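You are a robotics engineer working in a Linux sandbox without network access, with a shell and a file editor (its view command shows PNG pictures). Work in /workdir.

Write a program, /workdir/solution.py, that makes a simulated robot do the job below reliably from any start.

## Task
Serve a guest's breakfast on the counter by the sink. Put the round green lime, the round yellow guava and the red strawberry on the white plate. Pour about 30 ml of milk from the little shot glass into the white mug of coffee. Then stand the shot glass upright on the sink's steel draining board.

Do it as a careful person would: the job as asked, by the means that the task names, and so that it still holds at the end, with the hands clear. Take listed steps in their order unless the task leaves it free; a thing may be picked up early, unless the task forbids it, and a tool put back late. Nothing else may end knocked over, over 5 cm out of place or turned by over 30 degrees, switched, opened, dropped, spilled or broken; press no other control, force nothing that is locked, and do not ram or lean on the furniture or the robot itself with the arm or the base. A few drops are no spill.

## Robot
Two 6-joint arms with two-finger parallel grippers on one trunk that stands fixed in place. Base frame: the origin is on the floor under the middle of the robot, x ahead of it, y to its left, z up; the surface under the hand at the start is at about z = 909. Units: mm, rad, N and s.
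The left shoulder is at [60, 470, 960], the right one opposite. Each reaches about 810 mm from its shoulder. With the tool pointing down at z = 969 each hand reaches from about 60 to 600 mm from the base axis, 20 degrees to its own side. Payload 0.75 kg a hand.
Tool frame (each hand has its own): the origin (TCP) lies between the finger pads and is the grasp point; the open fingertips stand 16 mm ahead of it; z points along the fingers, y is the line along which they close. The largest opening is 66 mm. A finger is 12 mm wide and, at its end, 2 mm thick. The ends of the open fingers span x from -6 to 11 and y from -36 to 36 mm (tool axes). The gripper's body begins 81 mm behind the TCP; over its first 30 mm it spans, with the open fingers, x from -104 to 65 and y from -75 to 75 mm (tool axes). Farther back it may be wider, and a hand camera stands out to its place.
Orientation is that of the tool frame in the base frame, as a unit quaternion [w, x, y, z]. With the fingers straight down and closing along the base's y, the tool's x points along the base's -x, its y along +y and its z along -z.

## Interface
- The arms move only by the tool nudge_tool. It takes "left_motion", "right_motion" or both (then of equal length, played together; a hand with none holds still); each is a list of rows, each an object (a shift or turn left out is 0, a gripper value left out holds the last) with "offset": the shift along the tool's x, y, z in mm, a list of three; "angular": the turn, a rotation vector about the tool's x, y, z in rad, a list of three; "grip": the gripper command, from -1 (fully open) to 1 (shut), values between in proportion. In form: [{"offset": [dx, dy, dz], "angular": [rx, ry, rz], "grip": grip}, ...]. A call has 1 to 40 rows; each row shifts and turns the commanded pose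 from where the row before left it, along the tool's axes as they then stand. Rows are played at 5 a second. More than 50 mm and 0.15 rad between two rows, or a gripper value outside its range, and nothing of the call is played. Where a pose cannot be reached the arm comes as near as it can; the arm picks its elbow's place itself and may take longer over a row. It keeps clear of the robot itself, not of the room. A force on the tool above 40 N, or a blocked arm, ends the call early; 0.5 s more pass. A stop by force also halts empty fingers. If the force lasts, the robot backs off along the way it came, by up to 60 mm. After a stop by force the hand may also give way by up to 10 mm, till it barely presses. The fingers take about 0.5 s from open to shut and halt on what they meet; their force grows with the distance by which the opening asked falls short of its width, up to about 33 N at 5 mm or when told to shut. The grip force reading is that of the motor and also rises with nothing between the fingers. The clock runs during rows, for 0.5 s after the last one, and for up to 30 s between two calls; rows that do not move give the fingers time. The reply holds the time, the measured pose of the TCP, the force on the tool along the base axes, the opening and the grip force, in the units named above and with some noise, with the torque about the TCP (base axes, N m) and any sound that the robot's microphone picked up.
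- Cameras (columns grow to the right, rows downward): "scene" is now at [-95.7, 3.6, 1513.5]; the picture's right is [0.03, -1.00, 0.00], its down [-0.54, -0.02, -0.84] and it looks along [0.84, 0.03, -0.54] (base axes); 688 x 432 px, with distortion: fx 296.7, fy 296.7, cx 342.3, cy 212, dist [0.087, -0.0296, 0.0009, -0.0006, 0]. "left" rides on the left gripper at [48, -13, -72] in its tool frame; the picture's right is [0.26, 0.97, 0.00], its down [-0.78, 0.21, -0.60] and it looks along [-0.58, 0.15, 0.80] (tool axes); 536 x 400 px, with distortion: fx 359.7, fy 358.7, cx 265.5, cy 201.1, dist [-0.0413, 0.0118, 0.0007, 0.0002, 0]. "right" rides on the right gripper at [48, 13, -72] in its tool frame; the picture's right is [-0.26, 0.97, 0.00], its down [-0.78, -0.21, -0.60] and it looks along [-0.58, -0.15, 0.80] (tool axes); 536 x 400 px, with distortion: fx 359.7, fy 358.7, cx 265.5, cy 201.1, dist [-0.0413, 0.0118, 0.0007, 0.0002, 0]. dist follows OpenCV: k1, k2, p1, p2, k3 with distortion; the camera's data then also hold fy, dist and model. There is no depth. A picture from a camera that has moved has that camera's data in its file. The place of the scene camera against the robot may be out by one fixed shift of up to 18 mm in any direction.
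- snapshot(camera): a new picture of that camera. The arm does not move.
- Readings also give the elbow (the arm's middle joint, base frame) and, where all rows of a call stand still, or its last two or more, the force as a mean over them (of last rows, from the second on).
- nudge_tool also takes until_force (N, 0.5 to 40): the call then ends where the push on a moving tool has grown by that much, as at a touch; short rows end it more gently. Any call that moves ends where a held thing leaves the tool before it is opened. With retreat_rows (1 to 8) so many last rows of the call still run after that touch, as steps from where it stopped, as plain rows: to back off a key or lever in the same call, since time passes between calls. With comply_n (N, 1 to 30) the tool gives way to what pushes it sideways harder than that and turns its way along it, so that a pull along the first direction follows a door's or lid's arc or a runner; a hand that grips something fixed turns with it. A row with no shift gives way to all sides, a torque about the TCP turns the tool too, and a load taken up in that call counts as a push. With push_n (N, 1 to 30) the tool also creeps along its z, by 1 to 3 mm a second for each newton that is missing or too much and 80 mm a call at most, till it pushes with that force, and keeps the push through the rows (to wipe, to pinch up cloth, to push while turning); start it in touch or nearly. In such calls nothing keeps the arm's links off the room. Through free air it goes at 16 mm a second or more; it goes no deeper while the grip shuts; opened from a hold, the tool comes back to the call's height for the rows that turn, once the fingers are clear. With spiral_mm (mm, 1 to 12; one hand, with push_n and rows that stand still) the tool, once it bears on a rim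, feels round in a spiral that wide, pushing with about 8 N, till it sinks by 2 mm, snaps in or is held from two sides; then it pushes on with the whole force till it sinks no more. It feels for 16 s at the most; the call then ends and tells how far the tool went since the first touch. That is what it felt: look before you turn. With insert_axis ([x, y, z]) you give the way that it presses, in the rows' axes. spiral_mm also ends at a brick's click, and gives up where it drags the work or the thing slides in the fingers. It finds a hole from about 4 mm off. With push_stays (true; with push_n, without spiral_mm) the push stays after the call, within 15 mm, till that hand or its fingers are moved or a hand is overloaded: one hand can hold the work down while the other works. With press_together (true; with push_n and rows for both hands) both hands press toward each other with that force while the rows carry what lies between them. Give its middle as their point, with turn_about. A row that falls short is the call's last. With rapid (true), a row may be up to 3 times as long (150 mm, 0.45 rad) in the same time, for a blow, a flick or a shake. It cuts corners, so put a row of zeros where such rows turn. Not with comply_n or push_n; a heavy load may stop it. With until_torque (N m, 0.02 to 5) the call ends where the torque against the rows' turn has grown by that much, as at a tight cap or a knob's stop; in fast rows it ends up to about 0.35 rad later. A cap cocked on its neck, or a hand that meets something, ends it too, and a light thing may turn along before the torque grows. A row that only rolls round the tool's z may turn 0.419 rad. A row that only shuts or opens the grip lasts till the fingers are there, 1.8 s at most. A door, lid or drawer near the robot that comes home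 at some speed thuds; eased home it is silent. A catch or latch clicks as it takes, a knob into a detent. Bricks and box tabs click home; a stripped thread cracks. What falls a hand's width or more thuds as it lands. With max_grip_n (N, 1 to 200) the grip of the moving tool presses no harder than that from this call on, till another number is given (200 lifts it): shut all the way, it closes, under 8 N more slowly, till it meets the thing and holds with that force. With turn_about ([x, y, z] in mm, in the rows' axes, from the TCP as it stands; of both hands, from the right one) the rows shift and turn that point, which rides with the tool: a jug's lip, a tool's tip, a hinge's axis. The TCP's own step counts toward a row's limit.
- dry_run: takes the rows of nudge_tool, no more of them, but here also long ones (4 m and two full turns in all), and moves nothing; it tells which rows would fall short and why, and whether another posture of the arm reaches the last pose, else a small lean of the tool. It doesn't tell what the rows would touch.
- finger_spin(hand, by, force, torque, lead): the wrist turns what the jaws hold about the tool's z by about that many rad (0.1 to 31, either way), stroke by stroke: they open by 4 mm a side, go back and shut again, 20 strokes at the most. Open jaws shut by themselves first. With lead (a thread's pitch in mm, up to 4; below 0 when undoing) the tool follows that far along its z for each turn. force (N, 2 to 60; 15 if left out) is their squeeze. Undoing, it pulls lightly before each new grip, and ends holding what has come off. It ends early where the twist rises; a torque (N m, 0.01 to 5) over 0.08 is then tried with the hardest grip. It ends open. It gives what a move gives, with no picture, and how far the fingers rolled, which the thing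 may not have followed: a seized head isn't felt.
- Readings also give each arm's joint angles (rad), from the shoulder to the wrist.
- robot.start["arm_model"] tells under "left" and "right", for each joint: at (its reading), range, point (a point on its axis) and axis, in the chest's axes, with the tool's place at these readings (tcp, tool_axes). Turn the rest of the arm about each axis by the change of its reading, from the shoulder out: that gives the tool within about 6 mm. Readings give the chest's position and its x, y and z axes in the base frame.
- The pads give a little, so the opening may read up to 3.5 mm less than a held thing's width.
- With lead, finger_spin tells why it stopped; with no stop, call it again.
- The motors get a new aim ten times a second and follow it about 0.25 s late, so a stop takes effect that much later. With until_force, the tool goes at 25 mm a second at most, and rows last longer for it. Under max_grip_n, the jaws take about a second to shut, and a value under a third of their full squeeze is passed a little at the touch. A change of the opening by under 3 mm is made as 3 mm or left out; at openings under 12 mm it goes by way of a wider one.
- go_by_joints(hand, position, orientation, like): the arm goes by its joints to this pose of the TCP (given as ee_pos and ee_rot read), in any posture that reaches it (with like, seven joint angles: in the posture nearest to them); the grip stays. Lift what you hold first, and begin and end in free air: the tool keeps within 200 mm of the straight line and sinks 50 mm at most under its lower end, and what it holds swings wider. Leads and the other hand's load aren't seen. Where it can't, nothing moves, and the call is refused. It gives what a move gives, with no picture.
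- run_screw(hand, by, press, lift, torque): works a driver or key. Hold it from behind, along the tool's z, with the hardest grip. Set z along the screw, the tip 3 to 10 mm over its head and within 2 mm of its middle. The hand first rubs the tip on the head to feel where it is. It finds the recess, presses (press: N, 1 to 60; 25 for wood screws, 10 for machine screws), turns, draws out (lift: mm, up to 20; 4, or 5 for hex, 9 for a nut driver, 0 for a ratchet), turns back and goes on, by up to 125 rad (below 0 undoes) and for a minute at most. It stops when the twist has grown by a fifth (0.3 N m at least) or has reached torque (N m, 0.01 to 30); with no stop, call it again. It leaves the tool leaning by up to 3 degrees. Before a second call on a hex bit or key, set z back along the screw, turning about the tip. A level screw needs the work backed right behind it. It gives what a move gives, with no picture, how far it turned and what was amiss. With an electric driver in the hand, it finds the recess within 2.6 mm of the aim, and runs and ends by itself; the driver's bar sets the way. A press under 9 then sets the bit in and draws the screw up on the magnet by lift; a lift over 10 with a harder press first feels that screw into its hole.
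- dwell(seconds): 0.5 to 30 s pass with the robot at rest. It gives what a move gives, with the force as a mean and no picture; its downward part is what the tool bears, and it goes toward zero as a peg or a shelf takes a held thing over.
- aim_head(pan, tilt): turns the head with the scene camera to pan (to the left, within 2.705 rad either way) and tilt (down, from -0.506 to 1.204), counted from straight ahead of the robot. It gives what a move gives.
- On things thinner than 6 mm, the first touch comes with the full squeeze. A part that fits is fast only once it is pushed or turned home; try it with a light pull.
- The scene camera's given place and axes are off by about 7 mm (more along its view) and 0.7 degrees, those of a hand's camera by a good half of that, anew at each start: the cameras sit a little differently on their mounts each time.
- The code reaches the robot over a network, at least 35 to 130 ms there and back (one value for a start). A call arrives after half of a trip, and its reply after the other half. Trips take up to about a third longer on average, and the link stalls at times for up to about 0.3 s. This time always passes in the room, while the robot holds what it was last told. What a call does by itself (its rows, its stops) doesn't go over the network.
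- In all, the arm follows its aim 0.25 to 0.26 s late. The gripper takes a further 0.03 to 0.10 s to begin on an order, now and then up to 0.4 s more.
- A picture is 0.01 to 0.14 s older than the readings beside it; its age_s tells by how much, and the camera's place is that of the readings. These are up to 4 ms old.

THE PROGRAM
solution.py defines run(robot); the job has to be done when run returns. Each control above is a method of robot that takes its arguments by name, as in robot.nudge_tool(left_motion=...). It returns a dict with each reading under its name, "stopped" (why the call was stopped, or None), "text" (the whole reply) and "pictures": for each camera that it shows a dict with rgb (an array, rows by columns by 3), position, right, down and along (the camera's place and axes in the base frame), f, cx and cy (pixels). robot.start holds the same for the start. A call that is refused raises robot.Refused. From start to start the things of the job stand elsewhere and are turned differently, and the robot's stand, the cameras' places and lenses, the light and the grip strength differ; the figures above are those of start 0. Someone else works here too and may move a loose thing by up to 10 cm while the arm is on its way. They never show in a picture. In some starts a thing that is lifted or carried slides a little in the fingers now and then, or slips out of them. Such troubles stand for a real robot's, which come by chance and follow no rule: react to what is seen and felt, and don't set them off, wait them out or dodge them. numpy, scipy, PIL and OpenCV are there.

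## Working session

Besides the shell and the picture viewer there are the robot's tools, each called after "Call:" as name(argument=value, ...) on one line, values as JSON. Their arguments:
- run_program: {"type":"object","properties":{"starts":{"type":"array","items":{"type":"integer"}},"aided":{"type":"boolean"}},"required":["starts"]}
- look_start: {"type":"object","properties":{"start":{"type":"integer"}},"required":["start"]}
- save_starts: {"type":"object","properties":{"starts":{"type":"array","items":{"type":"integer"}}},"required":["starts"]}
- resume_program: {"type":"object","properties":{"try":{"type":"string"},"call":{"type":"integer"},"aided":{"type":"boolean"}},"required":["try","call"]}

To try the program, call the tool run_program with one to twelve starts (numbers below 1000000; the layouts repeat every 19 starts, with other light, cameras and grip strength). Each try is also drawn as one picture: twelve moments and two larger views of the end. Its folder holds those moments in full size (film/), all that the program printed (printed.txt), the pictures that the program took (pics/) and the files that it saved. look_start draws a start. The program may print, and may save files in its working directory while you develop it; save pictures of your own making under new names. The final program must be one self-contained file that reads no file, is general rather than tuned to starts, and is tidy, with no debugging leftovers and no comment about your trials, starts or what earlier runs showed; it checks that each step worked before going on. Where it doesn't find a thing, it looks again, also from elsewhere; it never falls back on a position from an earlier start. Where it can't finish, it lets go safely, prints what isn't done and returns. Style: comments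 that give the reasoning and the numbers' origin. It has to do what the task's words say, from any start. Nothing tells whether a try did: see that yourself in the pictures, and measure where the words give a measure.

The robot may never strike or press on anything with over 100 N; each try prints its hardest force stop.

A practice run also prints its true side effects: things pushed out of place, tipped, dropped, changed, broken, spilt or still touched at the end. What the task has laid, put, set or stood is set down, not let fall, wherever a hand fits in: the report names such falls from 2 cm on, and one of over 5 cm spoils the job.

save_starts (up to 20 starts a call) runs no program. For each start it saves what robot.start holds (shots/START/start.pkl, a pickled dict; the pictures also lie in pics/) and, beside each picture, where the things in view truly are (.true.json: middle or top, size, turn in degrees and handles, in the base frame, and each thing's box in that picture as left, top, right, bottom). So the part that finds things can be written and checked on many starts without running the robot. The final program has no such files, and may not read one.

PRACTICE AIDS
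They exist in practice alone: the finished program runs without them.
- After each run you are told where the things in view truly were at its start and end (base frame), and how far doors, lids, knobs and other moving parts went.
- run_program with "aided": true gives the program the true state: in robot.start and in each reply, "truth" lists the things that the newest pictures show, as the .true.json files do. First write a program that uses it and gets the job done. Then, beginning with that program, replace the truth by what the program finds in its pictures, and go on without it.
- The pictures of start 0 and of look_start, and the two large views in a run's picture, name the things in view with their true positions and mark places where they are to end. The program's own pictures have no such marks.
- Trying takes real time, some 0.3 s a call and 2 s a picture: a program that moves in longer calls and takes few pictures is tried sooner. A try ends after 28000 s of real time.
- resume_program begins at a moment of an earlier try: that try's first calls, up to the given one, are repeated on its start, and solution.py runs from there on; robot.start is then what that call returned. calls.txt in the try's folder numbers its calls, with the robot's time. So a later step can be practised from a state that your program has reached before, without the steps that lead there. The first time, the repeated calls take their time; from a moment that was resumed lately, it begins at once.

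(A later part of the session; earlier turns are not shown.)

```bash
cd /workdir && cat dev/tmargin.py dev/mkset.py dev/tscene.py dev/rv.py dev/wrap.py mk.sh dev/brief.sh
```

```text
exec(open('dev/rv.py').read())
D=pickle.load(open('sceneset.pkl','rb')); REC=[]
_bog=best_on_grid
def best_on_grid(score,xr,yr,step):
    REC.append((score,xr,yr,step)); return _bog(score,xr,yr,step) if FULL else (np.zeros(3),-9)
def margin(t,near=45):
    score,xr,yr,step=REC[-1]; xs,ys=np.meshgrid(np.arange(*xr,step),np.arange(*yr,step)); sp=np.stack([xs.ravel(),ys.ravel(),np.full(xs.size,COUNTER)],1)
    sc=np.concatenate([score(p) for p in np.array_split(sp,len(sp)//4000+1)]); d=np.linalg.norm(sp[:,:2]-t[:2],axis=1)
    i=np.argmax(np.where(d<near,sc,-9)); j=np.argmax(np.where(d>near+25,sc,-9))
    fine=lambda k:_bog(score,*[(c-step,c+step) for c in sp[k,:2]],step/3)
    (a,sa),(b,sb)=fine(i),fine(j); return sa,sb,a,b
FULL=False; what=sys.argv[1]; R=[]
if len(sys.argv)>2: D=[d for d in D if d[0] in sys.argv[2:]]
for name,P,T,hid in D:
    if what not in T or (name[-1]=='l' and what!='mug') or (name[-1]=='r' and what!='plate'): continue
    S=Scene(P,0.,hid); t=T[what]
    if what=='mug': S.mug()
    if what=='plate': S.plate(T['board'][0]-125)
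    if what=='board': S.board([(on_counter(T['mug']),MUG_RADIUS+8,MUG_HEIGHT),(on_counter(T['glass']),GLASS_RIM+5,GLASS_HEIGHT)]); t=t-(*BOARD_FROM_CORNER,0)
    if what=='glass':
        if apart(t,T['board'])<60: continue
        FULL=True; S.things(); FULL=False; REC[:]=[r for r in REC if r[3]==5.0]
    sa,sb,a,b=margin(t); R.append((sa-sb,name,sa,sb,(a-t)[:2].round(),b[:2].round())); REC.clear()
R.sort(key=lambda r:r[0])
for r in R[:10]: print('%.2f %s true %.2f false %.2f'%r[:4],r[4],'at',r[5])
for k,f in(('parked',lambda n:n[-1] not in'lr'),('hand',lambda n:n[-1] in'lr')):
    Q=[r for r in R if f(r[1])]
    if Q: print(k,len(Q),'true pct',np.percentile([r[2] for r in Q],[0,2,10,50]).round(2),min(Q,key=lambda r:r[2])[1],'false pct',np.percentile([r[3] for r in Q],[50,90,98,100]).round(2),max(Q,key=lambda r:r[3])[1],'err',np.mean([r[4] for r in Q],0).round(1),np.std([r[4] for r in Q],0).round(1))
exec(open('dev/rv.py').read()); import os
D=[]
for s in sorted(map(int,os.listdir('shots'))):
    d=pickle.load(open(f'shots/{s}/start.pkl','rb')); D.append((f's{s}',d['pictures']['scene'],truths(s),()))
for d in sorted(glob.glob('runs/*/log.pkl')):
    r=int(d[5:8]); s=d.split('start')[1].split('/')[0]
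    if r<7 or r==15: continue
    L=pickle.load(open(d,'rb'))[0]; seen=set()
    for i,e in enumerate(L):
        if e['name']!='snapshot' or e['kw']['camera']!='scene' or 'mug' not in e['truth']: continue
        T=dict(e['truth']); hid=[]
        if (r,s)in((8,'5'),) and i>74 or (r,s)==(21,'36') and i>95: continue
        if L[i-1]['name']=='dwell' and L[i-1]['kw']['seconds']==0.8: continue
        kind='p'
        if L[i-1]['name']!='aim_head':
            side='left' if e['arms']['left']['opening']<60 else 'right'; a=e['arms'][side]; kind=side[0]
            b=hand_balls(a['opening']); b=np.vstack([b,[(3,0,5,23)]] if side=='right' else [b,[(*(np.array([35,0,40])+h*np.array([-.707,0,-.707])),20) for h in(17,40,63)]])
            hid=np.c_[a['pose'][0]+b[:,:3]@a['pose'][1].T,b[:,3]]
        key=(kind,tuple(np.concatenate([T[k] for k in('glass',*FRUITS) if k in T])//15))
        if key in seen: continue
        seen.add(key); D.append((f'{r}.{s}:{i}{kind}',e['out']['pictures']['scene'],T,hid))
pickle.dump(D,open('sceneset.pkl','wb')); print(len(D),[sum(n[-1]==k for n,*_ in D) for k in 'plr'])
import json,pickle,sys,time,glob
exec(open('dev/p1.py').read()+open('dev/p2.py').read())
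NAMES={'side plate':'plate','coffee mug':'mug','shot glass':'glass','draining board':'board'}
def tdict(things,T=None):
    T={} if T is None else T
    for t in things:
        if t['name']=='side plate' and 'top' not in t: continue
        n=NAMES.get(t['name'],t['name']); 
        if 'centre' not in t and 'top' not in t: continue
        T[n]=np.array(t.get('centre',t.get('top')))
        if 'yaw' in t: T[n+'_yaw']=t['yaw']
        if n=='mug': T[n]-=19*level(math.radians(t['yaw']))
    return T
def truths(s):
    T={}
    for c in ['scene','right','left']: tdict(json.load(open(f'shots/{s}/pics/000_{c}.true.json'))['things'],T)
    return T
if __name__=='__main__':
  for s in (map(int,sys.argv[1:]) if len(sys.argv)>1 else range(19)):
    d=pickle.load(open(f'shots/{s}/start.pkl','rb'));t0=time.time();S=Scene(d['pictures']['scene']);T=truths(s)
    pl=S.things()['plate']; r=S.plate_rim(pl)[1]; sh=(pl+PLATE_HEIGHT*UP-S.eye)*(1-PLATE_SEEMS/r); sh=sh[2]*np.array([-0.8,0,1])
    S=Scene(d['pictures']['scene'],sh); F=S.things(); B=S.bottles()
    E={k:(v-T[k])[:2] for k,v in F.items()}; m=np.mean(list(E.values()),0)
    bt=[T['board']+o for o in((95,-88,0),(102,-163,0))]
    print(s,m.round(),*[f'{k[:5]}{(v-m).round().astype(int).tolist()}' for k,v in E.items()],'bot',[min((((b-t)[:2]-m).round().astype(int).tolist() for t in bt),key=np.linalg.norm) for b in B])
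"""helpers to revisit logged runs"""
import sys
_argv=sys.argv; exec(open('dev/tscene.py').read().split("if __name__")[0]); exec(''.join(open(f'dev/p{i}.py').read() for i in (3,4,5)))
import pickle
def rundir(run):
    r,_,s=str(run).partition('.'); return sorted(glob.glob(f'runs/{int(r):03d}_start{s or chr(42)}'))[0]
WH={}
def load(run):
    d=rundir(run); L,F=pickle.load(open(d+'/log.pkl','rb'))[:2]; s=d.split('start')[1]
    for side in ('left','right'):
        if 'white' in L[0]['arms'].get(side,{}): WH[side]=L[0]['arms'][side]['white']; continue
        st=pickle.load(open(f'shots/{s}/start.pkl','rb')); w,x,y,z=st[side+'_ee_rot']
        WH[side]=CloseUp(st['pictures'][side],np.array(st[side+'_ee_pos']),Rotation.from_quat((x,y,z,w)).as_matrix()).camera_white(66)
    return L,F
def closeup(L,i):
    e=L[i]; side=e['kw']['camera']; a=L[min(i+1,len(L)-1)]['arms'][side]
    return CloseUp(e['out']['pictures'][side],*e['arms'][side]['pose'],a['shift'],WH[side])
def bgr(V,k=1): return cv2.resize(V.rgb.astype(np.uint8)[...,::-1],None,fx=k,fy=k,interpolation=cv2.INTER_CUBIC)
def dots(im,V,pts,k=1,col=(0,0,255),r=1):
    for u in V.project(pts): cv2.circle(im,tuple(((u+.5)*k-.5).round().astype(int)),r,col,-1)
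def sheet(ims,cols,out='pics/a.png'):
    h=max(i.shape[0] for i in ims); w=max(i.shape[1] for i in ims)
    ims=[cv2.copyMakeBorder(i,0,h-i.shape[0],0,w-i.shape[1],0) for i in ims]; ims+=[ims[0]*0]*(-len(ims)%cols)
    cv2.imwrite(out,np.vstack([np.hstack(ims[i:i+cols]) for i in range(0,len(ims),cols)]))
def label(im,t):
    im=np.ascontiguousarray(im); cv2.putText(im,t,(3,14),0,0.5,(0,0,0),3); cv2.putText(im,t,(3,14),0,0.5,(0,255,255),1); return im

# ===== development wrapper =====
import pickle, traceback, time as _time, builtins
LOG = []
TRUTH = {}
NOTES = []
def _truth(o):
    names = {'side plate': 'plate', 'coffee mug': 'mug', 'shot glass': 'glass', 'draining board': 'board'}
    for t in o.get('truth') or []:
        if t['name'] == 'side plate' and 'top' not in t: continue
        if 'centre' not in t and 'top' not in t: continue
        n = names.get(t['name'], t['name']); p = np.array(t.get('centre', t.get('top')), float)
        if n == 'mug': p -= 19 * level(math.radians(t['yaw']))
        if n in ('mug', 'plate', 'glass', *FRUITS) and n in TRUTH and apart(p, TRUTH[n]) > 12 and not any(len(a.load) for a in ARMS if (a.side == 'left') == (n == 'glass') and n not in ('mug', 'plate')):
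            note('MOVED', n, TRUTH[n].round(), p.round())
        TRUTH[n] = p
        if n == 'glass': TRUTH['tilt'] = t.get('tilt')
def note(*a):
    s = ' '.join(str(np.round(x, 1).tolist()).replace(', ', ',') if isinstance(x, (np.ndarray, float)) else str(x) for x in a)
    NOTES.append(f'{len(LOG):3d} {s}')
def print(*a):
    note('PRINT', *a); builtins.print(*a)
class Proxy:
    def __init__(s, r): s._r = r; s.start = r.start; s.Refused = r.Refused; _truth(r.start); s.arms = []
    def __getattr__(s, name):
        def f(**kw):
            o = getattr(s._r, name)(**kw); _truth(o)
            keep = {k: v for k, v in o.items() if k not in ('text',)}
            LOG.append(dict(name=name, kw=kw, out=keep, text=o['text'] if o['stopped'] or 'sound' in o['text'] or 'heard' in o['text'] else '', truth=dict(TRUTH),
                            arms={a.side: dict(asked=a.asked, goal=a.goal, pose=a.pose, shift=a.camera_shift, opening=a.opening, drag=a.drag, white=a.white) for a in ARMS}))
            if LOG[-1]['text']: note('TEXT', o['stopped'], *[l for l in o['text'].split('\n') if 'sound' in l or 'heard' in l])
            return o
        return f
ARMS = []; MILK = []
def _spy(cls, name, after):
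    old = getattr(cls, name)
    def new(self, *a, **k):
        r = old(self, *a, **k); after(self, r, *a, **k); return r
    setattr(cls, name, new)
def _err(n, p): return (p - TRUTH[n])[:2] if n in TRUTH else p[:2]
_spy(Arm, '__init__', lambda s, r, *a: ARMS.append(s))
_spy(MilkServer, '__init__', lambda s, r, *a: MILK.append(s))
_spy(Lookout, 'survey', lambda s, r, *a: note('survey', *[x for n, p in s.room.at.items() for x in (n[:2], _err(n, p).round().astype(int))]))
FITS = []
def _fit(kind):
    def f(s, r, *a, **k):
        FITS.append(dict(kind=kind, call=len(LOG) - 1, args=a, kw=k, result=r, tcp=s.tcp, hand=s.hand, eye=s.eye))
        if kind == 'fruit': note('see', a[0], *(('err', _err(a[0], r[0]), 'size', float(r[2])) if r else ('NONE',)))
        if kind == 'glass': note('glass err', _err('glass', r[0] + 40 * r[1]), float(r[0][2] + 40 - TRUTH['glass'][2]) if 'glass' in TRUTH else '', 'tool', (r[0] - s.tcp) @ s.hand, 'axis', np.degrees(r[1][:2]), 'fit %.2f' % r[2], 'tilt', TRUTH.get('tilt'))
        if kind == 'milk_level': NOTES[-1] += ' level %s' % r
    return f
for _k in ('fruit', 'glass', 'milk_level'): _spy(CloseUp, _k, _fit(_k))
_spy(Arm, 'grip', lambda s, r, *a: note('grip', s.side, '%.0f' % a[0], s.opening, 'tcp', s.pose[0], 'off', s.pose[0] - s.goal[0], 'F', np.round(LOG[-1]['out'][s.side + '_ft_force'])) if a[0] < 66 else 0)
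_spy(FruitServer, 'sag', lambda s, r, n: note('sag', float(r), 'true', float((s.arm.pose[0] + s.arm.pose[1] @ s.arm.load[0, :3])[2] - TRUTH[n][2]) if n in TRUTH else ''))
_spy(MilkServer, 'tip', lambda s, r, t: note('tip', math.degrees(s.style[0]), s.style[1], math.degrees(s.style[2]), 'tilt', math.degrees(t), 'mug err', _err('mug', s.room.at['mug'])))
def _wait(s, r, t):
    m = MILK[0] if MILK else None
    if t == 0.8 and TRUTH:
        s.robot.snapshot(camera='scene'); up = s.pose[1] @ unit(m.axis + m.plumb_error); way = level(heading_of(up))
        mid = s.pose[0] + s.pose[1] @ m.foot + 40 * up; tilt = math.acos(up[2])
        lip = TRUTH['glass'] + 40 * up + GLASS_RIM * (math.cos(tilt) * way - math.sin(tilt) * UP) - on_counter(TRUTH['mug'], MUG_HEIGHT)
        note('LIP along %.1f across %.1f up %.1f' % (lip @ way, lip @ np.cross(UP, way), lip[2]), 'read-true', mid - TRUTH['glass'], 'tilt read', math.degrees(tilt), 'true', TRUTH['tilt'])
_spy(Arm, 'wait', _wait)
_spy(Scene, 'mug', lambda s, r: note('scene mug', 'None' if r is None else _err('mug', r)) if np.isnan(s.white).any() else 0)
_spy(Scene, 'plate', lambda s, r, *a: note('scene plate', 'None' if r is None else _err('plate', r)) if np.isnan(s.white).any() else 0)
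_run = run
def run(robot):
    try: _run(Proxy(robot))
    except Exception: note(traceback.format_exc()); builtins.print(traceback.format_exc()[-600:])
    finally:
        pickle.dump((LOG, FITS), open('log.pkl', 'wb')); open('notes.txt', 'w').write('\n'.join(NOTES) + '\n')
#!/bin/bash
cd /workdir; cat dev/p1.py dev/p2.py dev/p3.py dev/p4.py dev/p5.py "$@" > solution.py; python3 -c "import ast;ast.parse(open('solution.py').read())"; wc -l solution.py
#!/bin/bash
# brief notes of a run
for d in runs/$(printf %03d $1)_start${2:-*}; do echo "== $d"; grep -v "see \|scene plate\|scene mug\|survey\|grip right\|sag" $d/notes.txt | sed -e 's/glass err .* tool/gl/' -e 's/read-true [^ ]* //' -e 's/ tcp .* off/ off/' | cut -c1-${W:-110}; done
```

```bash
cd /workdir && cat dev/p3.py dev/p4.py
```

```text
# ---------------------------------------------------------------------------------------------
# Measuring things in a hand camera's picture

def best_fit(score, spread):
    """The parameters round zero that score best, and their score.

    Random trials, thickest near zero; the best 60 breed the next round with less scatter, while
    the edges that `score(trials, reach)` compares narrow from 3 px to 1.5 px.
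    """
    rng = np.random.default_rng(0)
    spread = np.array(spread, float)
    trials = rng.normal(size=(4000, len(spread))) * spread * rng.uniform(0.1, 1.2, (4000, 1))
    for i, reach in enumerate((3.0, 3.0, 2.5, 2.0, 2.0, 1.5, 1.5, 1.5)):
        scores = score(trials, reach)
        ranks = np.argsort(0.004 * ((trials / spread) ** 2).sum(axis=1) - scores)[:60]
        best, value = trials[ranks[0]], float(scores[ranks[0]])
        parents = trials[ranks]
        scatter = 0.25 * 0.65 ** i * np.cov(parents.T) + np.diag((0.15 * 0.6 ** i * spread) ** 2)
        children = np.repeat(parents, 19, axis=0)
        trials = np.vstack([parents, children + rng.multivariate_normal(0 * spread, scatter, len(children))])
    return best, value


def path(corners, n):
    """A polyline with n pieces between each two corners."""
    return np.vstack([corners[:1]] + [line(a, b, n + 1)[1:] for a, b in zip(corners, corners[1:])])


def glass_radius(height):
    return GLASS_FOOT + (GLASS_RIM - GLASS_FOOT) * height / GLASS_HEIGHT


class CloseUp(View):
    """A hand camera's picture, with the pose (tcp, hand) that the hand had."""

    def __init__(self, picture, tcp, hand, shift=(0, 0, 0), white=WHITE):
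        super().__init__(picture, hand @ shift, white)
        self.tcp, self.hand = tcp, hand
        self.blurred = {}

    def across(self, curves, reach, places=(-1, 1)):
        """(light, red, yellow) beside each piece of each curve, from its left to its right."""
        if reach not in self.blurred:
            colour = np.dstack([self.light, self.red, self.yellow])
            self.blurred[reach] = cv2.GaussianBlur(colour, (0, 0), 0.5 * reach)
        pixels = self.project(curves)
        middles = (pixels[:, 1:] + pixels[:, :-1]) / 2
        step = reach * unit(np.diff(pixels, axis=1) + 1e-9)[..., ::-1] * (-1, 1)
        return [sample(self.blurred[reach], middles + place * step) for place in places]

    def edge(self, curves, reach, brighter=0):
        """0 to 1 for each curve: how much of it lies on an edge; with `brighter`, only on one where
        its right (1) or its left (-1) is the brighter side.

        A step of 12 % in light counts as half an edge. Neighbours are averaged first, so that
        print and grain, whose steps change sign, cancel. Outside the picture a curve counts half.
        """
        left, right = self.across(curves, reach)
        steps = right - left
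        steps = (steps[:, 1:] + steps[:, :-1]) / 2
        size = np.linalg.norm(steps, axis=-1) * (brighter * steps[..., 0] >= 0)
        return np.nan_to_num(size / (size + 0.12), nan=0.45).mean(axis=1)

    def thin_line(self, curves, reach):
        """0 to 1 for each curve: how much of it lies on a thin line, dark or bright."""
        left, middle, right = [c[..., 0] for c in self.across(curves, reach, (-1.5, 0, 1.5))]
        depth = np.abs(middle - np.clip(middle, np.minimum(left, right), np.maximum(left, right)))
        return row_means(depth / (depth + 0.15 / reach), 0.1)

    def camera_white(self, opening):
        """This camera's white, with the fingers' inner faces for a grey card."""
        faces = [(FINGER_FACE + (0, opening / 2, 0)) * (1, side, 1) for side in (1, -1)]
        left, right = [self.outline(self.tcp + face @ self.hand.T) for face in faces]
        cast = np.median(self.rgb[left | right], axis=0) / FINGER_GREY + 1
        return WHITE * np.clip(cast / cast[1], 0.85, 1.15)

    def camera_shift(self, opening):
        """Where the camera really sits (tool axes), from the outlines of the open fingertips."""
        def score(shifts, reach):
            total = 0.0
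            for side in (1, -1):
                tip = (path(FINGERTIP, 6) + (0, opening / 2, 0)) * (1, side, 1)
                left, right = self.across(self.tcp + (tip - shifts[:, None]) @ self.hand.T, reach)
                total += row_means(np.tanh(side * (right - left)[..., 0])) / 2
            return total
        return best_fit(score, (4.0, 4.0, 4.0))

    def glass_score(self, feet, axes, reach, filled):
        """How well glasses with these feet and axes, with milk up to `filled`, fit the picture."""
        def placed(points):
            return self.facing(feet, points, axes)
        # The outline is where the rays graze the wall, a little to the camera's side of its middle.
        graze = math.degrees(math.acos(GLASS_RIM / apart(self.eye, feet[0])))
        sides = [self.edge(placed(np.vstack([arc(glass_radius(z) - 0.6, z, a, a, 1)
                                             for z in np.linspace(GLASS_FLOOR, 66, 13)])), reach)
                 for a in (graze, -graze)]
        floor = self.edge(placed(arc(glass_radius(GLASS_FLOOR) - 0.6, GLASS_FLOOR, -70, 70, 13)), reach, -1)
        near, far = [self.thin_line(placed(arc(GLASS_RIM - 0.6, GLASS_HEIGHT, a - 70, a + 70, 15)), reach)
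                     for a in (0, 180)]
        milk = np.vstack([arc(glass_radius(z), z, -50, 50, 5)
                          for z in np.linspace(GLASS_FLOOR + 4, max(filled - 4, GLASS_FLOOR + 5), 5)])
        pixels = self.project(placed(milk))
        tint = np.hypot(sample(self.red, pixels) - 0.04, sample(self.yellow, pixels) - 0.08)
        plain = row_means(ramp(tint, 0.30, 0.15) * ramp(sample(self.light, pixels), -1.8, -1.2), 0.95)
        return (sides[0] + sides[1] + np.minimum(*sides) + 1.5 * floor + near + 0.7 * far) / 6.2 * plain

    def glass(self, foot, axis, spread, filled):
        """Foot, axis and score of the best fitting glass near this one.

        `spread` is how far it may lie ahead, aside and along its axis (mm), and by how much it may
        be tipped ahead and aside (rad), about the TCP: the hand is off, or the glass swings in it.
        """
        ahead = unit(np.cross(self.hand[:, 1], axis))
        frame = np.stack([ahead, np.cross(axis, ahead), axis])

        def poses(trials):
            tips = Rotation.from_rotvec(trials[:, 3:] @ frame[[1, 0]])
            return self.tcp + tips.apply(foot - self.tcp + trials[:, :3] @ frame), tips.apply(axis)
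        best, value = best_fit(lambda trials, reach: self.glass_score(*poses(trials), reach, filled), spread)
        feet, axes = poses(best[None])
        return feet[0], axes[0], value

    def level_scores(self, foot, axis):
        """Heights on the glass, and for each 0 to 1: how much of its near side is a sharp edge."""
        heights = np.arange(GLASS_FLOOR + 2, GLASS_HEIGHT, 0.25)
        arcs = np.array([self.facing(foot[None], arc(glass_radius(z) - 0.6, z, -70, 70, 29), axis)[0]
                         for z in heights])
        left, right = self.across(arcs, 2.0)
        steps = right - left
        # Less the steps 1.5 mm above and below, which takes out the fingers' soft shadows.
        steps = steps[12:-12] - (steps[6:-18] + steps[18:-6]) / 2
        heights, size = heights[12:-12], np.linalg.norm((steps[:, 1:] + steps[:, :-1]) / 2, axis=-1)
        # Near the foot, an edge with the brighter side above it is where the milk begins.
        floor = (heights < GLASS_FLOOR + 10) & (row_means((right - left)[12:-12, :, 0]) < 0)
        return heights, row_means(size / (size + 0.08)) * ~floor

    def milk_level(self, foot, axis):
        """Height of the milk in this glass, or None: the lowest sharp edge above the plain white.

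        The milk's side scores under 0.4 and its edge from 0.5 up; above it anything may show through.
        """
        heights, scores = self.level_scores(foot, axis)
        sharp = scores > max(0.45, 0.7 * scores.max())
        if not sharp.any():
            return None
        first = int(np.argmax(sharp))
        return float(heights[first + np.argmax(scores[first:first + 10])])

    def fruit(self, name, foot, floor):
        """Foot and long way of the fruit nearest to `foot`, lying `floor` above the counter, or None."""
        length, width, height = FRUITS[name]
        found = []
        for outline in blobs(fruit_colour(self, name), 7):
            rays = self.rays(cv2.convexHull(outline)[:, 0])
            ray = unit(rays.mean(axis=0))
            side = unit(np.cross(ray, self.hand[:, 0]))
            plane = np.stack([side, np.cross(ray, side)], axis=1)
            m = cv2.moments((rays @ plane / (rays @ ray)[:, None]).astype(np.float32) * 1000)
            if m["m00"] <= 0:
                continue
            ray = unit(ray + plane @ (m["m10"], m["m01"]) / m["m00"] / 1000)
            middle = self.at_height(ray, COUNTER + floor + height / 2)
            size = 2 * math.sqrt(m["m00"] / math.pi) / 1000 * np.linalg.norm(middle - self.eye)
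            angle = math.atan2(2 * m["mu11"], m["mu20"] - m["mu02"]) / 2
            along = plane @ (math.cos(angle), math.sin(angle))
            if 0.6 * width < size < 1.3 * length:
                found.append((on_counter(middle), heading_of(along - ray * along[2] / ray[2]), size))
        return min(found, key=lambda f: apart(f[0], foot), default=None)

# ---------------------------------------------------------------------------------------------
# The arms. A pose is (tcp, hand): the TCP's place and the tool's axes as columns.

SHOULDERS = {"left": np.array([60.0, 470.0, 960.0]), "right": np.array([60.0, -470.0, 960.0])}
UPPER_ARM, FOREARM, WRIST_TO_TCP = 305.9, 300.0, 200.0        # from robot.start["arm_model"]
WIDEST = 66.0
PAD = np.array([3.0, 0.0, 0.0])       # the pads' middle in the tool frame, as FINGERTIP shows


def angles_of(side, pose):
    """Waist, shoulder, elbow, forearm roll, wrist bend and wrist roll; zero is straight up."""
    tcp, hand = pose
    wrist = tcp - WRIST_TO_TCP * hand[:, 2] - SHOULDERS[side]
    elbow = math.acos(np.clip((wrist @ wrist - UPPER_ARM ** 2 - FOREARM ** 2)
                              / (2 * UPPER_ARM * FOREARM), -1, 1))
    shoulder = (math.atan2(math.hypot(*wrist[:2]), wrist[2])
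                - math.atan2(FOREARM * math.sin(elbow), UPPER_ARM + FOREARM * math.cos(elbow)))
    waist = heading_of(wrist)
    rest = (turn(waist * UP) @ turn((0, shoulder + elbow, 0))).T @ hand
    return np.array([waist, shoulder, elbow, math.atan2(rest[1, 2], rest[0, 2]),
                     math.acos(np.clip(rest[2, 2], -1, 1)), math.atan2(rest[2, 1], -rest[2, 0])])


def pose_of(side, angles):
    upper = turn(angles[0] * UP) @ turn((0, angles[1], 0))
    fore = upper @ turn((0, angles[2], 0))
    hand = fore @ Rotation.from_euler("ZYZ", angles[3:]).as_matrix()
    return SHOULDERS[side] + UPPER_ARM * upper[:, 2] + FOREARM * fore[:, 2] + WRIST_TO_TCP * hand[:, 2], hand


def strain(side, poses):
    """How far (rad) the worst pose lies outside of where the arm works well; 0 is inside.

    The limits keep 0.15 rad or more from the joints' ends, a stretched elbow and a straight wrist.
    """
    angles = np.array([angles_of(side, pose) for pose in poses])
    low, high = (-2.0, -1.4, 0.35, -1.9, 0.2, -2.85), (2.0, 1.25, 2.7, 1.9, 2.05, 2.85)
    return float(np.maximum(np.maximum(low - angles, angles - high), 0).max())


def shifted(pose, by):
    return pose[0] + by, pose[1]


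def between(poses, step, swing):
    """Poses along the straight lines through `poses`, at most `step` mm and `swing` rad apart."""
    result = []
    for (a, hand_a), (b, hand_b) in zip(poses, poses[1:]):
        rotation = turn_of(hand_a.T @ hand_b)
        n = max(1, math.ceil(max(np.linalg.norm(b - a) / step, np.linalg.norm(rotation) / swing)))
        result += [(a + (b - a) * i / n, hand_a @ turn(rotation * i / n)) for i in range(1, n + 1)]
    return result


def hand_balls(opening):
    """Balls (x, y, z, radius) that fill the hand in its tool frame, measured in pictures of it."""
    finger = [(3, 1, 10, 7), (3, 3, -4, 9)] + [
        (s * x, y, z, r) for s in (1, -1)
        for x, y, z, r in ((8, 7, -20, 10), (17, 11, -38, 13), (24, 14, -58, 15), (18, 14, -75, 16))]
    balls = [(x, s * (opening / 2 + y), z, r) for x, y, z, r in finger for s in (1, -1)]
    balls += [(x, y, -100, 21) for x in (14, -14) for y in (-55, -20, 20, 55)]      # the rail
    balls += [(56, 13, -80, 15), (56, -13, -80, 15), (-82, 0, -105, 30), (-50, 0, -112, 22)]   # camera, bracket
    return np.array(balls + [(0, 0, -140, 36), (0, 0, -175, 36)], float)


class Arm:
    """One arm, moved in absolute poses although the robot takes only steps."""

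    def __init__(self, robot, side):
        self.robot, self.side = robot, side
        self.shoulder = SHOULDERS[side]
        # Up beside the counter, where the hand hides nothing from the scene camera.
        self.home = self.shoulder + (240, 0, 200), tool_axes(0.0, math.pi / 2)
        self.camera_shift, self.camera_fit = np.zeros(3), 0.0
        self.load = np.zeros((0, 4))          # balls that fill the held thing, in the tool frame
        self.read(robot.start)
        self.restart(self.pose)
        self.lost = True                      # the robot's own aim for this arm is not known yet
        self.white = CloseUp(robot.start["pictures"][side], *self.pose).camera_white(self.opening)

    def read(self, reply):
        w, x, y, z = reply[f"{self.side}_ee_rot"]
        self.pose = np.array(reply[f"{self.side}_ee_pos"], float), Rotation.from_quat((x, y, z, w)).as_matrix()
        self.opening = reply[f"{self.side}_opening"]
        self.joints = list(reply[f"{self.side}_joint angles"])

    def restart(self, pose):
        self.goal = self.asked = pose         # where it is meant to be, and what the robot was told
        self.drag = np.zeros(6)               # each joint's last sense of turning, -1 to 1

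    def heading_to(self, point):
        return heading_of(point - self.shoulder)

    def balls(self):
        return np.vstack([hand_balls(self.opening), self.load])

    def call(self, control, **arguments):
        try:
            reply = getattr(self.robot, control)(**arguments)
        except self.robot.Refused as refusal:
            self.restart(self.pose)
            self.lost = True
            raise Trouble(f"the {self.side} arm refused a move: {refusal}") from refusal
        self.read(reply)
        if reply["stopped"]:
            self.restart(self.pose)           # after a stop the robot's own aim is only about here
            self.lost = True
            raise Trouble(f"the {self.side} arm stopped: {reply['stopped']}")

    def regain(self):
        """In free air: makes the robot's aim known again, by the one absolute move, to where it is."""
        if self.lost:
            x, y, z, w = Rotation.from_matrix(self.goal[1]).as_quat()
            self.call("go_by_joints", hand=self.side, position=self.goal[0].tolist(),
                      orientation=[w, x, y, z], like=self.joints)
            self.restart(self.goal)
            self.lost = False

    def lead(self, pose):
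        """How far each joint is told beyond its goal, to make up for most of its friction.

        The joints lag little on their way down. Lifting, the shoulder lags by 0.0045 degrees for each
        mm of reach and the elbow by one degree; the wrist lags by 0.3 either way.
        """
        rising = np.array([0.1, 0.05, 0.1, 0.0, 0.3, 0.0])
        falling = np.array([-0.1, -0.0045 * apart(pose[0], self.shoulder), -0.9, 0.0, -0.3, 0.0])
        return np.radians(falling + (rising - falling) * (self.drag + 1) / 2)

    def play(self, poses, **options):
        rows = []
        for tcp, hand in between([self.asked, *poses], 49.0, 0.149):      # the robot's limits for a row
            rows.append({"offset": ((tcp - self.asked[0]) @ self.asked[1]).tolist(),
                         "angular": turn_of(self.asked[1].T @ hand).tolist()})
            self.asked = tcp, hand
        for first in range(0, len(rows), 40):
            self.call("nudge_tool", **{f"{self.side}_motion": rows[first:first + 40]}, **options)

    def move(self, *poses, step=30.0, swing=0.12):
        """Through the poses in straight lines, with `step` mm and `swing` rad a row at the most."""
        told = []
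        before = angles_of(self.side, self.goal)
        for pose in between([self.goal, *poses], step, swing):
            angles = angles_of(self.side, pose)
            # A joint takes up its friction over the first half degree after it turns round.
            self.drag = np.clip(self.drag + (angles - before) / math.radians(0.25), -1, 1)
            told.append(pose_of(self.side, angles + self.lead(pose)))
            before = angles
        self.goal = poses[-1]
        self.play(told)

    def settle(self, within=2.0):
        """Adds each joint's remaining error to its command till the TCP reads near the goal."""
        for _ in range(5):
            if np.linalg.norm(self.pose[0] - self.goal[0]) < within:
                break
            error = angles_of(self.side, self.goal) - angles_of(self.side, self.pose)
            self.play([pose_of(self.side, angles_of(self.side, self.asked) + error)])

    def grip(self, opening, force=200):
        self.call("nudge_tool", max_grip_n=force,
                  **{f"{self.side}_motion": [{"grip": float(np.clip(1 - 2 * opening / WIDEST, -1, 1))}]})

    def release(self, opening=WIDEST):
        self.grip(opening)
        self.load = self.load[:0]

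    def wait(self, seconds):
        self.call("dwell", seconds=seconds)

    def picture(self):
        return self.robot.snapshot(camera=self.side)["pictures"][self.side]

    def look(self):
        """A close-up by the hand's camera. With open fingers it also refines the camera's place."""
        picture = self.picture()
        if self.opening > WIDEST - 3:
            shift, fit = CloseUp(picture, *self.pose).camera_shift(self.opening)
            if fit > self.camera_fit:
                self.camera_shift, self.camera_fit = shift, fit
        return CloseUp(picture, *self.pose, self.camera_shift, self.white)


# ---------------------------------------------------------------------------------------------
# What stands on the counter, and the ways round it

class Room:
    def __init__(self):
        self.at = {}                  # name: foot, on the counter
        self.handle = []              # headings where the mug's handle may be
        self.bottles = []
        self.clutter = None           # distances on the cells of Scene.clutter
        self.clutter_shift = np.zeros(3)

    def shift(self, by):
        self.at = {name: foot + by for name, foot in self.at.items()}
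        self.bottles = [foot + by for foot in self.bottles]
        self.clutter_shift = self.clutter_shift + by

    def on_plate(self, foot, margin=0.0):
        return "plate" in self.at and apart(foot, self.at["plate"]) < PLATE_RADIUS - margin

    def floor(self, foot):
        """Height above the counter of what a fruit would lie on here. The plate's rim is a cone."""
        if not self.on_plate(foot):
            return 0.0
        return float(np.interp(apart(foot, self.at["plate"]), (PLATE_FLAT, PLATE_RADIUS),
                               (PLATE_FLOOR, PLATE_HEIGHT)))

    def posts(self, without=()):
        """Everything as upright cylinders: (foot, radius, height)."""
        posts = [(foot, *size) for foot in self.bottles
                 for size in ((BOTTLE_RADIUS, 195.0), (18.0, BOTTLE_HEIGHT))]
        for name, foot in self.at.items():
            if name in without:
                continue
            if name in FRUITS:
                posts.append((foot, FRUITS[name][0] / 2, FRUITS[name][2] + self.floor(foot)))
            elif name == "plate":
                posts.append((foot, PLATE_RADIUS, PLATE_HEIGHT))
            elif name == "glass":
                posts.append((foot, GLASS_RIM, GLASS_HEIGHT))
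            elif name == "mug":
                posts.append((foot, MUG_RADIUS, MUG_HEIGHT))
                posts += [(foot + (HANDLE_REACH - 12) * level(h), 10.0, HANDLE_TOP) for h in self.handle]
        return posts

    def gaps(self, balls, poses, without=(), clutter=True):
        """For each pose, the least room between the balls (tool frame) and anything else."""
        points = np.array([tcp + balls[:, :3] @ hand.T for tcp, hand in poses])
        posts = np.array([(*foot[:2], radius, height) for foot, radius, height in self.posts(without)])
        beside = np.linalg.norm(points[..., None, :2] - posts[:, :2], axis=-1) - posts[:, 2]
        above = points[..., 2:] - COUNTER - posts[:, 3]
        if clutter:
            cells = ((points - self.clutter_shift)[..., :2] - (WORK_X[0], WORK_Y[0])) / 4.0
            away = np.nan_to_num(sample(self.clutter, cells[..., ::-1]), nan=100.0)
            beside = np.dstack([beside, away])
            above = np.dstack([above, points[..., 2] - COUNTER - CLUTTER_HEIGHT])
        distance = (np.hypot(np.maximum(beside, 0), np.maximum(above, 0))
                    + np.minimum(np.maximum(beside, above), 0))
        return (distance.min(axis=2) - balls[:, 3]).min(axis=1)

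    def travel(self, arm, goal, room=20.0, without=(), step=30.0):
        """Moves the hand to the goal by the lowest way that leaves `room` round it and its load."""
        start, balls = arm.goal, arm.balls()
        clutter = arm.side == "right"         # the left hand works over the steel, which is flat
        middle = (start[0] + goal[0]) / 2, start[1] @ turn(turn_of(start[1].T @ goal[1]) / 2)
        inward = -level(arm.heading_to(middle[0]))
        ways = [[goal]]
        for rise in (0.0, 15.0, 30.0, 50.0, 80.0, 120.0, 170.0):
            top = max(start[0][2], goal[0][2]) + rise
            first, halfway, last = [shifted(pose, (top - pose[0][2]) * UP) for pose in (start, middle, goal)]
            ways += [[first, shifted(halfway, aside), last, goal]
                     for aside in (0.0, 50 * inward, -50 * inward, 100 * inward)]
        # The ends themselves may be tighter than that.
        room = min(room, self.gaps(balls, [start, goal], without, clutter).min() - 2)
        best, most = None, -math.inf
        for way in ways:
            poses = between([start, *way], 15.0, 0.15)
            gap = self.gaps(balls, poses, without, clutter).min() - 200 * strain(arm.side, poses[::3])
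            if gap > most:
                best, most = way, gap
            if gap >= room:
                break
        if most < min(room, 0.0):
            raise Trouble(f"the {arm.side} hand has no free way")
        arm.move(*best, step=step)
```

```bash
cd /workdir && sed -n 1,340p dev/p5.py
```

```text
# ---------------------------------------------------------------------------------------------
# Looking over the counter

class Lookout:
    """Keeps the room up to date from the scene camera, and learns how far that camera is off."""

    HEAD = ((0.0, 0.75), (0.3, 0.55), (-0.3, 0.95))       # pan and tilt; the first centres the counter

    def __init__(self, robot, room, left, right):
        self.robot, self.room, self.left, self.right = robot, room, left, right
        self.scale_shift = None       # along the camera's view, from the plate's seeming size
        self.level_shift = np.zeros(3)            # over the counter, from what the hands measure
        self.not_glass = []
        self.boards = []              # sights of the board, less the level shift: it is fixed
        self.trust_anew()

    def trust_anew(self):
        """Counts all that is known of the camera's error as one vote, beside those to come."""
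        self.votes = [self.level_shift]

    def measured(self, name, foot):
        """Takes a hand camera's place for a thing, and moves all else by the error that it shows."""
        error = on_counter(foot) - self.room.at[name]
        if np.linalg.norm(error) < 35:        # a larger one is no camera's: the thing was moved
            self.votes.append(self.level_shift + error)
            change = np.median(self.votes, axis=0) - self.level_shift
            self.level_shift = self.level_shift + change
            self.room.shift(change)
        self.room.at[name] = on_counter(foot)

    def scene(self, hidden=()):
        picture = self.robot.snapshot(camera="scene")["pictures"]["scene"]
        if self.scale_shift is None:
            scene = Scene(picture)
            plate = scene.things().get("plate")
            if plate is None:
                return scene
            too_high = (scene.eye[2] - COUNTER - PLATE_HEIGHT) * (1 - PLATE_SEEMS / scene.plate_rim(plate)[1])
            self.scale_shift = np.clip(too_high, -35, 35) * np.array([0.8, 0.0, -1.0])
        return Scene(picture, self.scale_shift + self.level_shift, hidden)

    def past(self, arm):
        """A scene picture in which the arm's hand and load are marked as hiding what is behind."""
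        balls = arm.balls()
        return self.scene(np.c_[arm.pose[0] + balls[:, :3] @ arm.pose[1].T, balls[:, 3]])

    def park(self, arm):
        if np.linalg.norm(arm.goal[0] - arm.home[0]) > 5:
            if self.room.clutter is None:     # at the start both hands are high above everything
                arm.move(arm.home)
            else:
                self.room.travel(arm, arm.home, room=30.0, step=45.0)
        arm.regain()

    def survey(self, *wanted):
        """Finds everything anew with the hands parked, and looks on while a wanted thing is missing."""
        room, found = self.room, {}
        self.park(self.left)
        self.park(self.right)
        for pan, tilt in self.HEAD:
            self.robot.aim_head(pan=pan, tilt=tilt)
            scene = self.scene()
            things = scene.things(self.not_glass)
            if not found:
                room.bottles = scene.bottles()
                known = [(foot, FRUITS[name][0] / 2 + 2, FRUITS[name][2])
                         for name, foot in things.items() if name in FRUITS]
                known += [(things["plate"], PLATE_RADIUS + 3, PLATE_HEIGHT)] if "plate" in things else []
                room.clutter, room.clutter_shift = scene.clutter(known), np.zeros(3)
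            if "board" in things:
                self.boards.append(things["board"] - self.level_shift)
            if self.boards:
                found["board"] = np.median(self.boards[:5], axis=0) + self.level_shift
            if "mug" in things and "mug" not in found:
                room.handle = scene.handle(things["mug"])
            room.at = found = {**things, **found}
            if all(name in found for name in wanted):
                return
        self.robot.aim_head(pan=self.HEAD[0][0], tilt=self.HEAD[0][1])
        self.search_from_above([name for name in wanted if name in FRUITS])

    def search_from_above(self, fruits):
        """Looks behind things for fruit, with the right hand's camera along the counter's front edge."""
        room, arm = self.room, self.right
        for y in (-130.0, -370.0, -610.0):
            if all(name in room.at for name in fruits):
                break
            room.travel(arm, (np.array([230.0, y, 1200.0]), arm.home[1]), step=45.0)
            room.at = {**Scene(arm.picture(), white=arm.white).fruits(room.at.get("plate")), **room.at}


# ---------------------------------------------------------------------------------------------
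# The fruit

class FruitServer:
    GRIP = {"lime": 6, "guava": 6, "strawberry": 4}      # N; soft food keeps a dent from 7 on
    # Where each goes on the plate, in degrees: the first farthest from the incoming hand, and the
    # small one in front, where the others do not hide it.
    PLACE = {"lime": 95, "guava": -25, "strawberry": -145}
    SPREAD = 33.0                     # from the plate's middle: 57 mm between two fruits' middles
    CARRY = PLATE_HEIGHT + 15         # the fruit's underside on the way: it has not far to fall
    # The two looks on the way down, from the grasp in tool axes: both have the fruit in mid-picture.
    FAR, NEAR = np.array([60.0, 12.0, -100.0]), np.array([25.0, 0.0, -50.0])
    TRIES = 5

    def __init__(self, arm, room, lookout):
        self.arm, self.room, self.lookout = arm, room, lookout

    def missing(self):
        """The fruits that the last look has not shown well inside the plate's rim."""
        return [name for name in FRUITS
                if name not in self.room.at or not self.room.on_plate(self.room.at[name], 25.0)]

    def serve(self):
        """Serves fruit by fruit, with a look over the counter before each and after the last."""
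        tries = dict.fromkeys(FRUITS, 0)
        while True:
            self.lookout.survey("plate", *FRUITS)
            to_do = [name for name in self.missing() if name in self.room.at and tries[name] < self.TRIES]
            if not to_do or "plate" not in self.room.at:
                return
            name = to_do[0]
            tries[name] += 1
            try:
                self.pick(name)
                self.place(name)
            except Trouble as trouble:
                print(f"Looking for the {name} again: {trouble}.")
                self.let_go()

    def let_go(self):
        """Lowers what the hand may still hold as far as there is room, and draws the open hand back."""
        arm, room = self.arm, self.room
        if len(arm.load) and arm.opening > 15:
            spot = arm.goal[0] + arm.goal[1] @ arm.load[0, :3]
            poses = [self.held_over(spot, arm.goal[1], room.floor(spot) + h) for h in range(3, 150, 6)]
            arm.move(poses[int(np.argmax(room.gaps(arm.balls(), poses, ["plate"]) > 0))], step=10.0)
        arm.release()
        arm.move(shifted(arm.goal, 20 * UP - 50 * arm.goal[1][:, 2]), step=15.0)
        arm.regain()
        arm.wait(2.0)                 # what has slipped comes to rest

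    def hands(self, spot):
        """Ways to point the hand at a spot, each with its cost: plumb and straight out is best."""
        for pitch in np.radians((90, 75, 62)):
            for swing in np.radians(range(-90, 91, 15)):
                yield (tool_axes(self.arm.heading_to(spot) + swing, pitch),
                       2 * abs(swing) + 8 * (math.pi / 2 - pitch))

    def grasp(self, name, hand):
        """The fruit's middle goes 3 mm ahead of the TCP, or so far that the tips clear the counter by 5."""
        foot, half = self.room.at[name], FRUITS[name][2] / 2
        middle = on_counter(foot, self.room.floor(foot) + half)
        return middle - hand @ (PAD + (0, 0, max(3.0, 21 - half))), hand

    def choose_grasp(self, name, long_way=None):
        """The hand's axes that keep 15 mm from the neighbours and close across the fruit's long way.

        The costs count in mm of missing room.
        """
        foot, (length, width, _) = self.room.at[name], FRUITS[name]
        without = [name, "plate"] if self.room.on_plate(foot) else [name]

        def cost(hand, awkward):
            pose = self.grasp(name, hand)
            poses = [pose, shifted(pose, -25 * hand[:, 2]), shifted(pose, hand @ self.NEAR)]
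            gap = self.room.gaps(hand_balls(WIDEST), poses, without).min()
            skew = 0 if long_way is None else (hand[:, 1] @ level(long_way)) ** 2
            return (awkward + max(15 - gap, 0) + 60 * (length / width - 1) * skew
                    + 300 * strain(self.arm.side, poses + [shifted(pose, 45 * UP)]))
        return min(self.hands(foot), key=lambda way: cost(*way))[0]

    def sight(self, name, within):
        """Measures the fruit's place anew with the hand's camera. Returns its long way."""
        foot = self.room.at[name]
        seen = self.arm.look().fruit(name, foot, self.room.floor(foot))
        if seen is None or apart(seen[0], foot) > within:
            raise Trouble("it is not where it was")
        self.room.at[name] = seen[0]
        return seen[1]

    def pick(self, name):
        """Closes in by three looks; each leaves an error of about a tenth of its distance."""
        arm, room = self.arm, self.room
        from_afar = room.at[name]
        hand = self.choose_grasp(name)
        room.travel(arm, shifted(self.grasp(name, hand), hand @ self.FAR), step=45.0)
        hand = self.choose_grasp(name, self.sight(name, 60.0))
        room.travel(arm, shifted(self.grasp(name, hand), hand @ self.NEAR), room=8.0)
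        self.sight(name, 25.0)
        arm.move(shifted(self.grasp(name, hand), -32 * hand[:, 2]), self.grasp(name, hand), step=12.0)
        for _ in range(3):
            arm.settle()
            self.sight(name, 15.0)
            if apart(self.grasp(name, hand)[0], arm.pose[0]) < 3.5:
                break
            arm.move(self.grasp(name, hand), step=5.0)
        foot, room.at[name] = room.at[name], from_afar
        self.lookout.measured(name, foot)
        arm.grip(0.0, self.GRIP[name])
        self.check_hold(name)
        half = FRUITS[name][2] / 2
        middle = (on_counter(foot, room.floor(foot) + half) - arm.pose[0]) @ arm.pose[1]
        arm.load = np.array([[middle[0], 0.0, middle[2], half]])
        del room.at[name]

    def check_hold(self, name):
        """The opening must suit the fruit: the pads give by 3.5 mm, and its ends are narrower."""
        length, width, _ = FRUITS[name]
        if not width - 11 < self.arm.opening < length + 4:
            raise Trouble(f"the fingers are {self.arm.opening:.0f} mm apart")

    def sag(self, name):
        """How much lower than at the grasp the held fruit seems to the hand's camera."""
        arm = self.arm
        middle = arm.pose[0] + arm.pose[1] @ arm.load[0, :3]
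        view = arm.look()
        seen = view.fruit(name, middle, middle[2] - COUNTER - arm.load[0, 3])
        if seen is None:
            return 0.0
        # A lower fruit lies on a steeper ray, which comes down to the old height nearer to the camera.
        return (apart(view.eye, middle) / apart(view.eye, seen[0]) - 1) * (view.eye[2] - middle[2])

    def held_over(self, spot, hand, height):
        """The pose that holds the fruit with its underside this high above the spot."""
        return on_counter(spot, height + self.arm.load[0, 3]) - hand @ self.arm.load[0, :3], hand

    def choose_place(self, name):
        """The spot on the plate and the hand's axes that leave the opening fingers 8 mm of room."""
        arm, plate = self.arm, self.room.at["plate"]
        balls = np.vstack([hand_balls(arm.opening + 12), arm.load + (0, 0, 0, 3)])
        ways = []
        for swing in (0, 30, -30, 60, -60, 90, -90, 120, -120, 180):
            spot = plate + self.SPREAD * level(math.radians(self.PLACE[name] + swing))
            for hand, awkward in self.hands(spot):
                poses = [self.held_over(spot, hand, h) for h in (PLATE_FLOOR, self.CARRY)]
                gap = self.room.gaps(balls, poses, ["plate"]).min()
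                rolling = 3 * np.linalg.norm(turn_of(arm.goal[1].T @ hand))
                ways.append((awkward + rolling + abs(swing) / 10 + 2 * max(8 - gap, 0)
                             + 300 * strain(arm.side, poses), spot, hand))
        return min(ways, key=lambda way: way[0])[1:]

    def carry_to_plate(self, name):
        """Brings the fruit over its spot, and sees that the plate is still under it."""
        arm, room = self.arm, self.room
        lifted = arm.goal
        for _ in range(4):
            self.check_hold(name)
            spot, hand = self.choose_place(name)
            room.travel(arm, self.held_over(spot, hand, self.CARRY), room=10.0)
            plate = self.lookout.past(arm).plate(room.at["plate"][0] - 150)
            if plate is not None and apart(plate, room.at["plate"]) < 15:
                return spot, hand
            room.travel(arm, lifted, room=10.0)       # out of the way of a clear look
            scene = self.lookout.past(arm)
            plate = scene.plate(room.at["plate"][0] - 150)
            if plate is None:
                break
            room.at["plate"] = scene.plate_rim(plate)[0]
            room.at.update({other: foot for other, foot in scene.fruits(plate).items() if other != name})
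        raise Trouble("the plate is not where it was")

    def place(self, name):
        arm, room = self.arm, self.room
        arm.move(shifted(arm.goal, self.CARRY * UP), step=12.0)
        spot, hand = self.carry_to_plate(name)
        slid = float(np.clip(self.sag(name), 0.0, 15.0))
        self.check_hold(name)
        # 3 mm of air: the hand's height is not known better, and a press would dent the fruit.
        arm.move(self.held_over(spot, hand, PLATE_FLOOR + 3 + slid), step=10.0)
        arm.settle(3.0)
        arm.release(arm.opening + 12)
        room.at[name] = spot
        arm.move(shifted(arm.goal, -55 * hand[:, 2]), step=15.0)
        arm.grip(WIDEST)


# ---------------------------------------------------------------------------------------------
# The milk

def milk_up_to(height):
    """Millilitres in the upright glass: a cone's frustum."""
    a, b = glass_radius(GLASS_FLOOR) - GLASS_WALL, glass_radius(height) - GLASS_WALL
    return math.pi * (height - GLASS_FLOOR) * (a * a + a * b + b * b) / 3000


def milk_kept_at(tilt):
    """Millilitres that the tilted glass holds below its lip, summed over slices across its axis."""
    z = np.linspace(GLASS_FLOOR, GLASS_HEIGHT, 200)
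    r = glass_radius(z) - GLASS_WALL
    dry = np.clip((r[-1] - (GLASS_HEIGHT - z) / math.tan(tilt)) / r, -1, 1)
    return float(np.mean(r * r * (np.arccos(dry) - dry * np.sqrt(1 - dry * dry)))) * (z[-1] - z[0]) / 1000


def tilt_that_keeps(ml):
    tilts = np.radians(np.arange(88.0, 1.0, -1.0))
    return float(np.interp(ml, [milk_kept_at(t) for t in tilts], tilts))


def evenly(poses, swing):
    """Poses along `poses`, as few as keep each turn between them within `swing`, equally spaced."""
    turns = np.cumsum([0.0] + [np.linalg.norm(turn_of(a[1].T @ b[1])) for a, b in zip(poses, poses[1:])])
    result = []
    for angle in np.linspace(0, turns[-1], math.ceil(turns[-1] / swing) + 1):
        i = min(int(np.searchsorted(turns, angle, side="right")) - 1, len(poses) - 2)
        share = (angle - turns[i]) / max(turns[i + 1] - turns[i], 1e-9)
        (a, hand_a), (b, hand_b) = poses[i], poses[i + 1]
        result.append((a + share * (b - a), hand_a @ turn(share * turn_of(hand_a.T @ hand_b))))
    return result


class MilkServer:
    WANTED, CLOSE_ENOUGH = 30.0, 2.5  # ml; a level is read to about 1 ml
    PITCH = math.radians(45)          # of the fingers; the hand's camera then looks level at the glass
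    # The glass lies flat on the pads half way between the TCP and the fingertips. They take it above
    # its centre of mass, at about 37 mm when full, and so low that the camera sees all the milk.
    ON_PADS, GRIP_HEIGHT, GRIP = PAD + (0, 0, 8), 45.0, 20        # tool frame; mm above the foot; N
    GENTLY = 8.0                      # mm a row, or 40 mm/s, for carrying: the milk is 10 mm from the rim
    HOVER = MUG_HEIGHT + 25           # the foot's height over the mug between pours
    FIT = 0.48                        # a glass fits with 0.55 to 0.75, other white things with less
    # Spreads for CloseUp.glass: round a firm hold, and round one where it has slid down or swung.
    FIRM, SLID = (1.2, 1.0, 4.0, 0.05, 0.03), (4.0, 1.0, 14.0, 0.25, 0.03)
    TRIES = 8

    def __init__(self, arm, room, lookout):
        self.arm, self.room, self.lookout = arm, room, lookout
        self.foot = self.axis = None  # of the held glass, in the tool frame
        self.foot_as_taken = None
        self.plumb_error, self.height_error = np.zeros(3), 0.0
        self.picked_at = self.let_go_at = None
        self.full = self.left = 0.0   # ml in the glass before the first pour, and now
        self.style = None             # of pouring: see `tilted`
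        self.begun = self.unread = False          # there was a pour; one since the level was read
        self.last_tilt = None         # of that pour, if it was carried through
        self.tilt_error = math.radians(1.7)       # the milk heaps up by about 1 mm behind the lip
        self.tipping = self.loose = self.stands = False
        self.doubts = 0               # how often the glass could not be made out in the fingers
```

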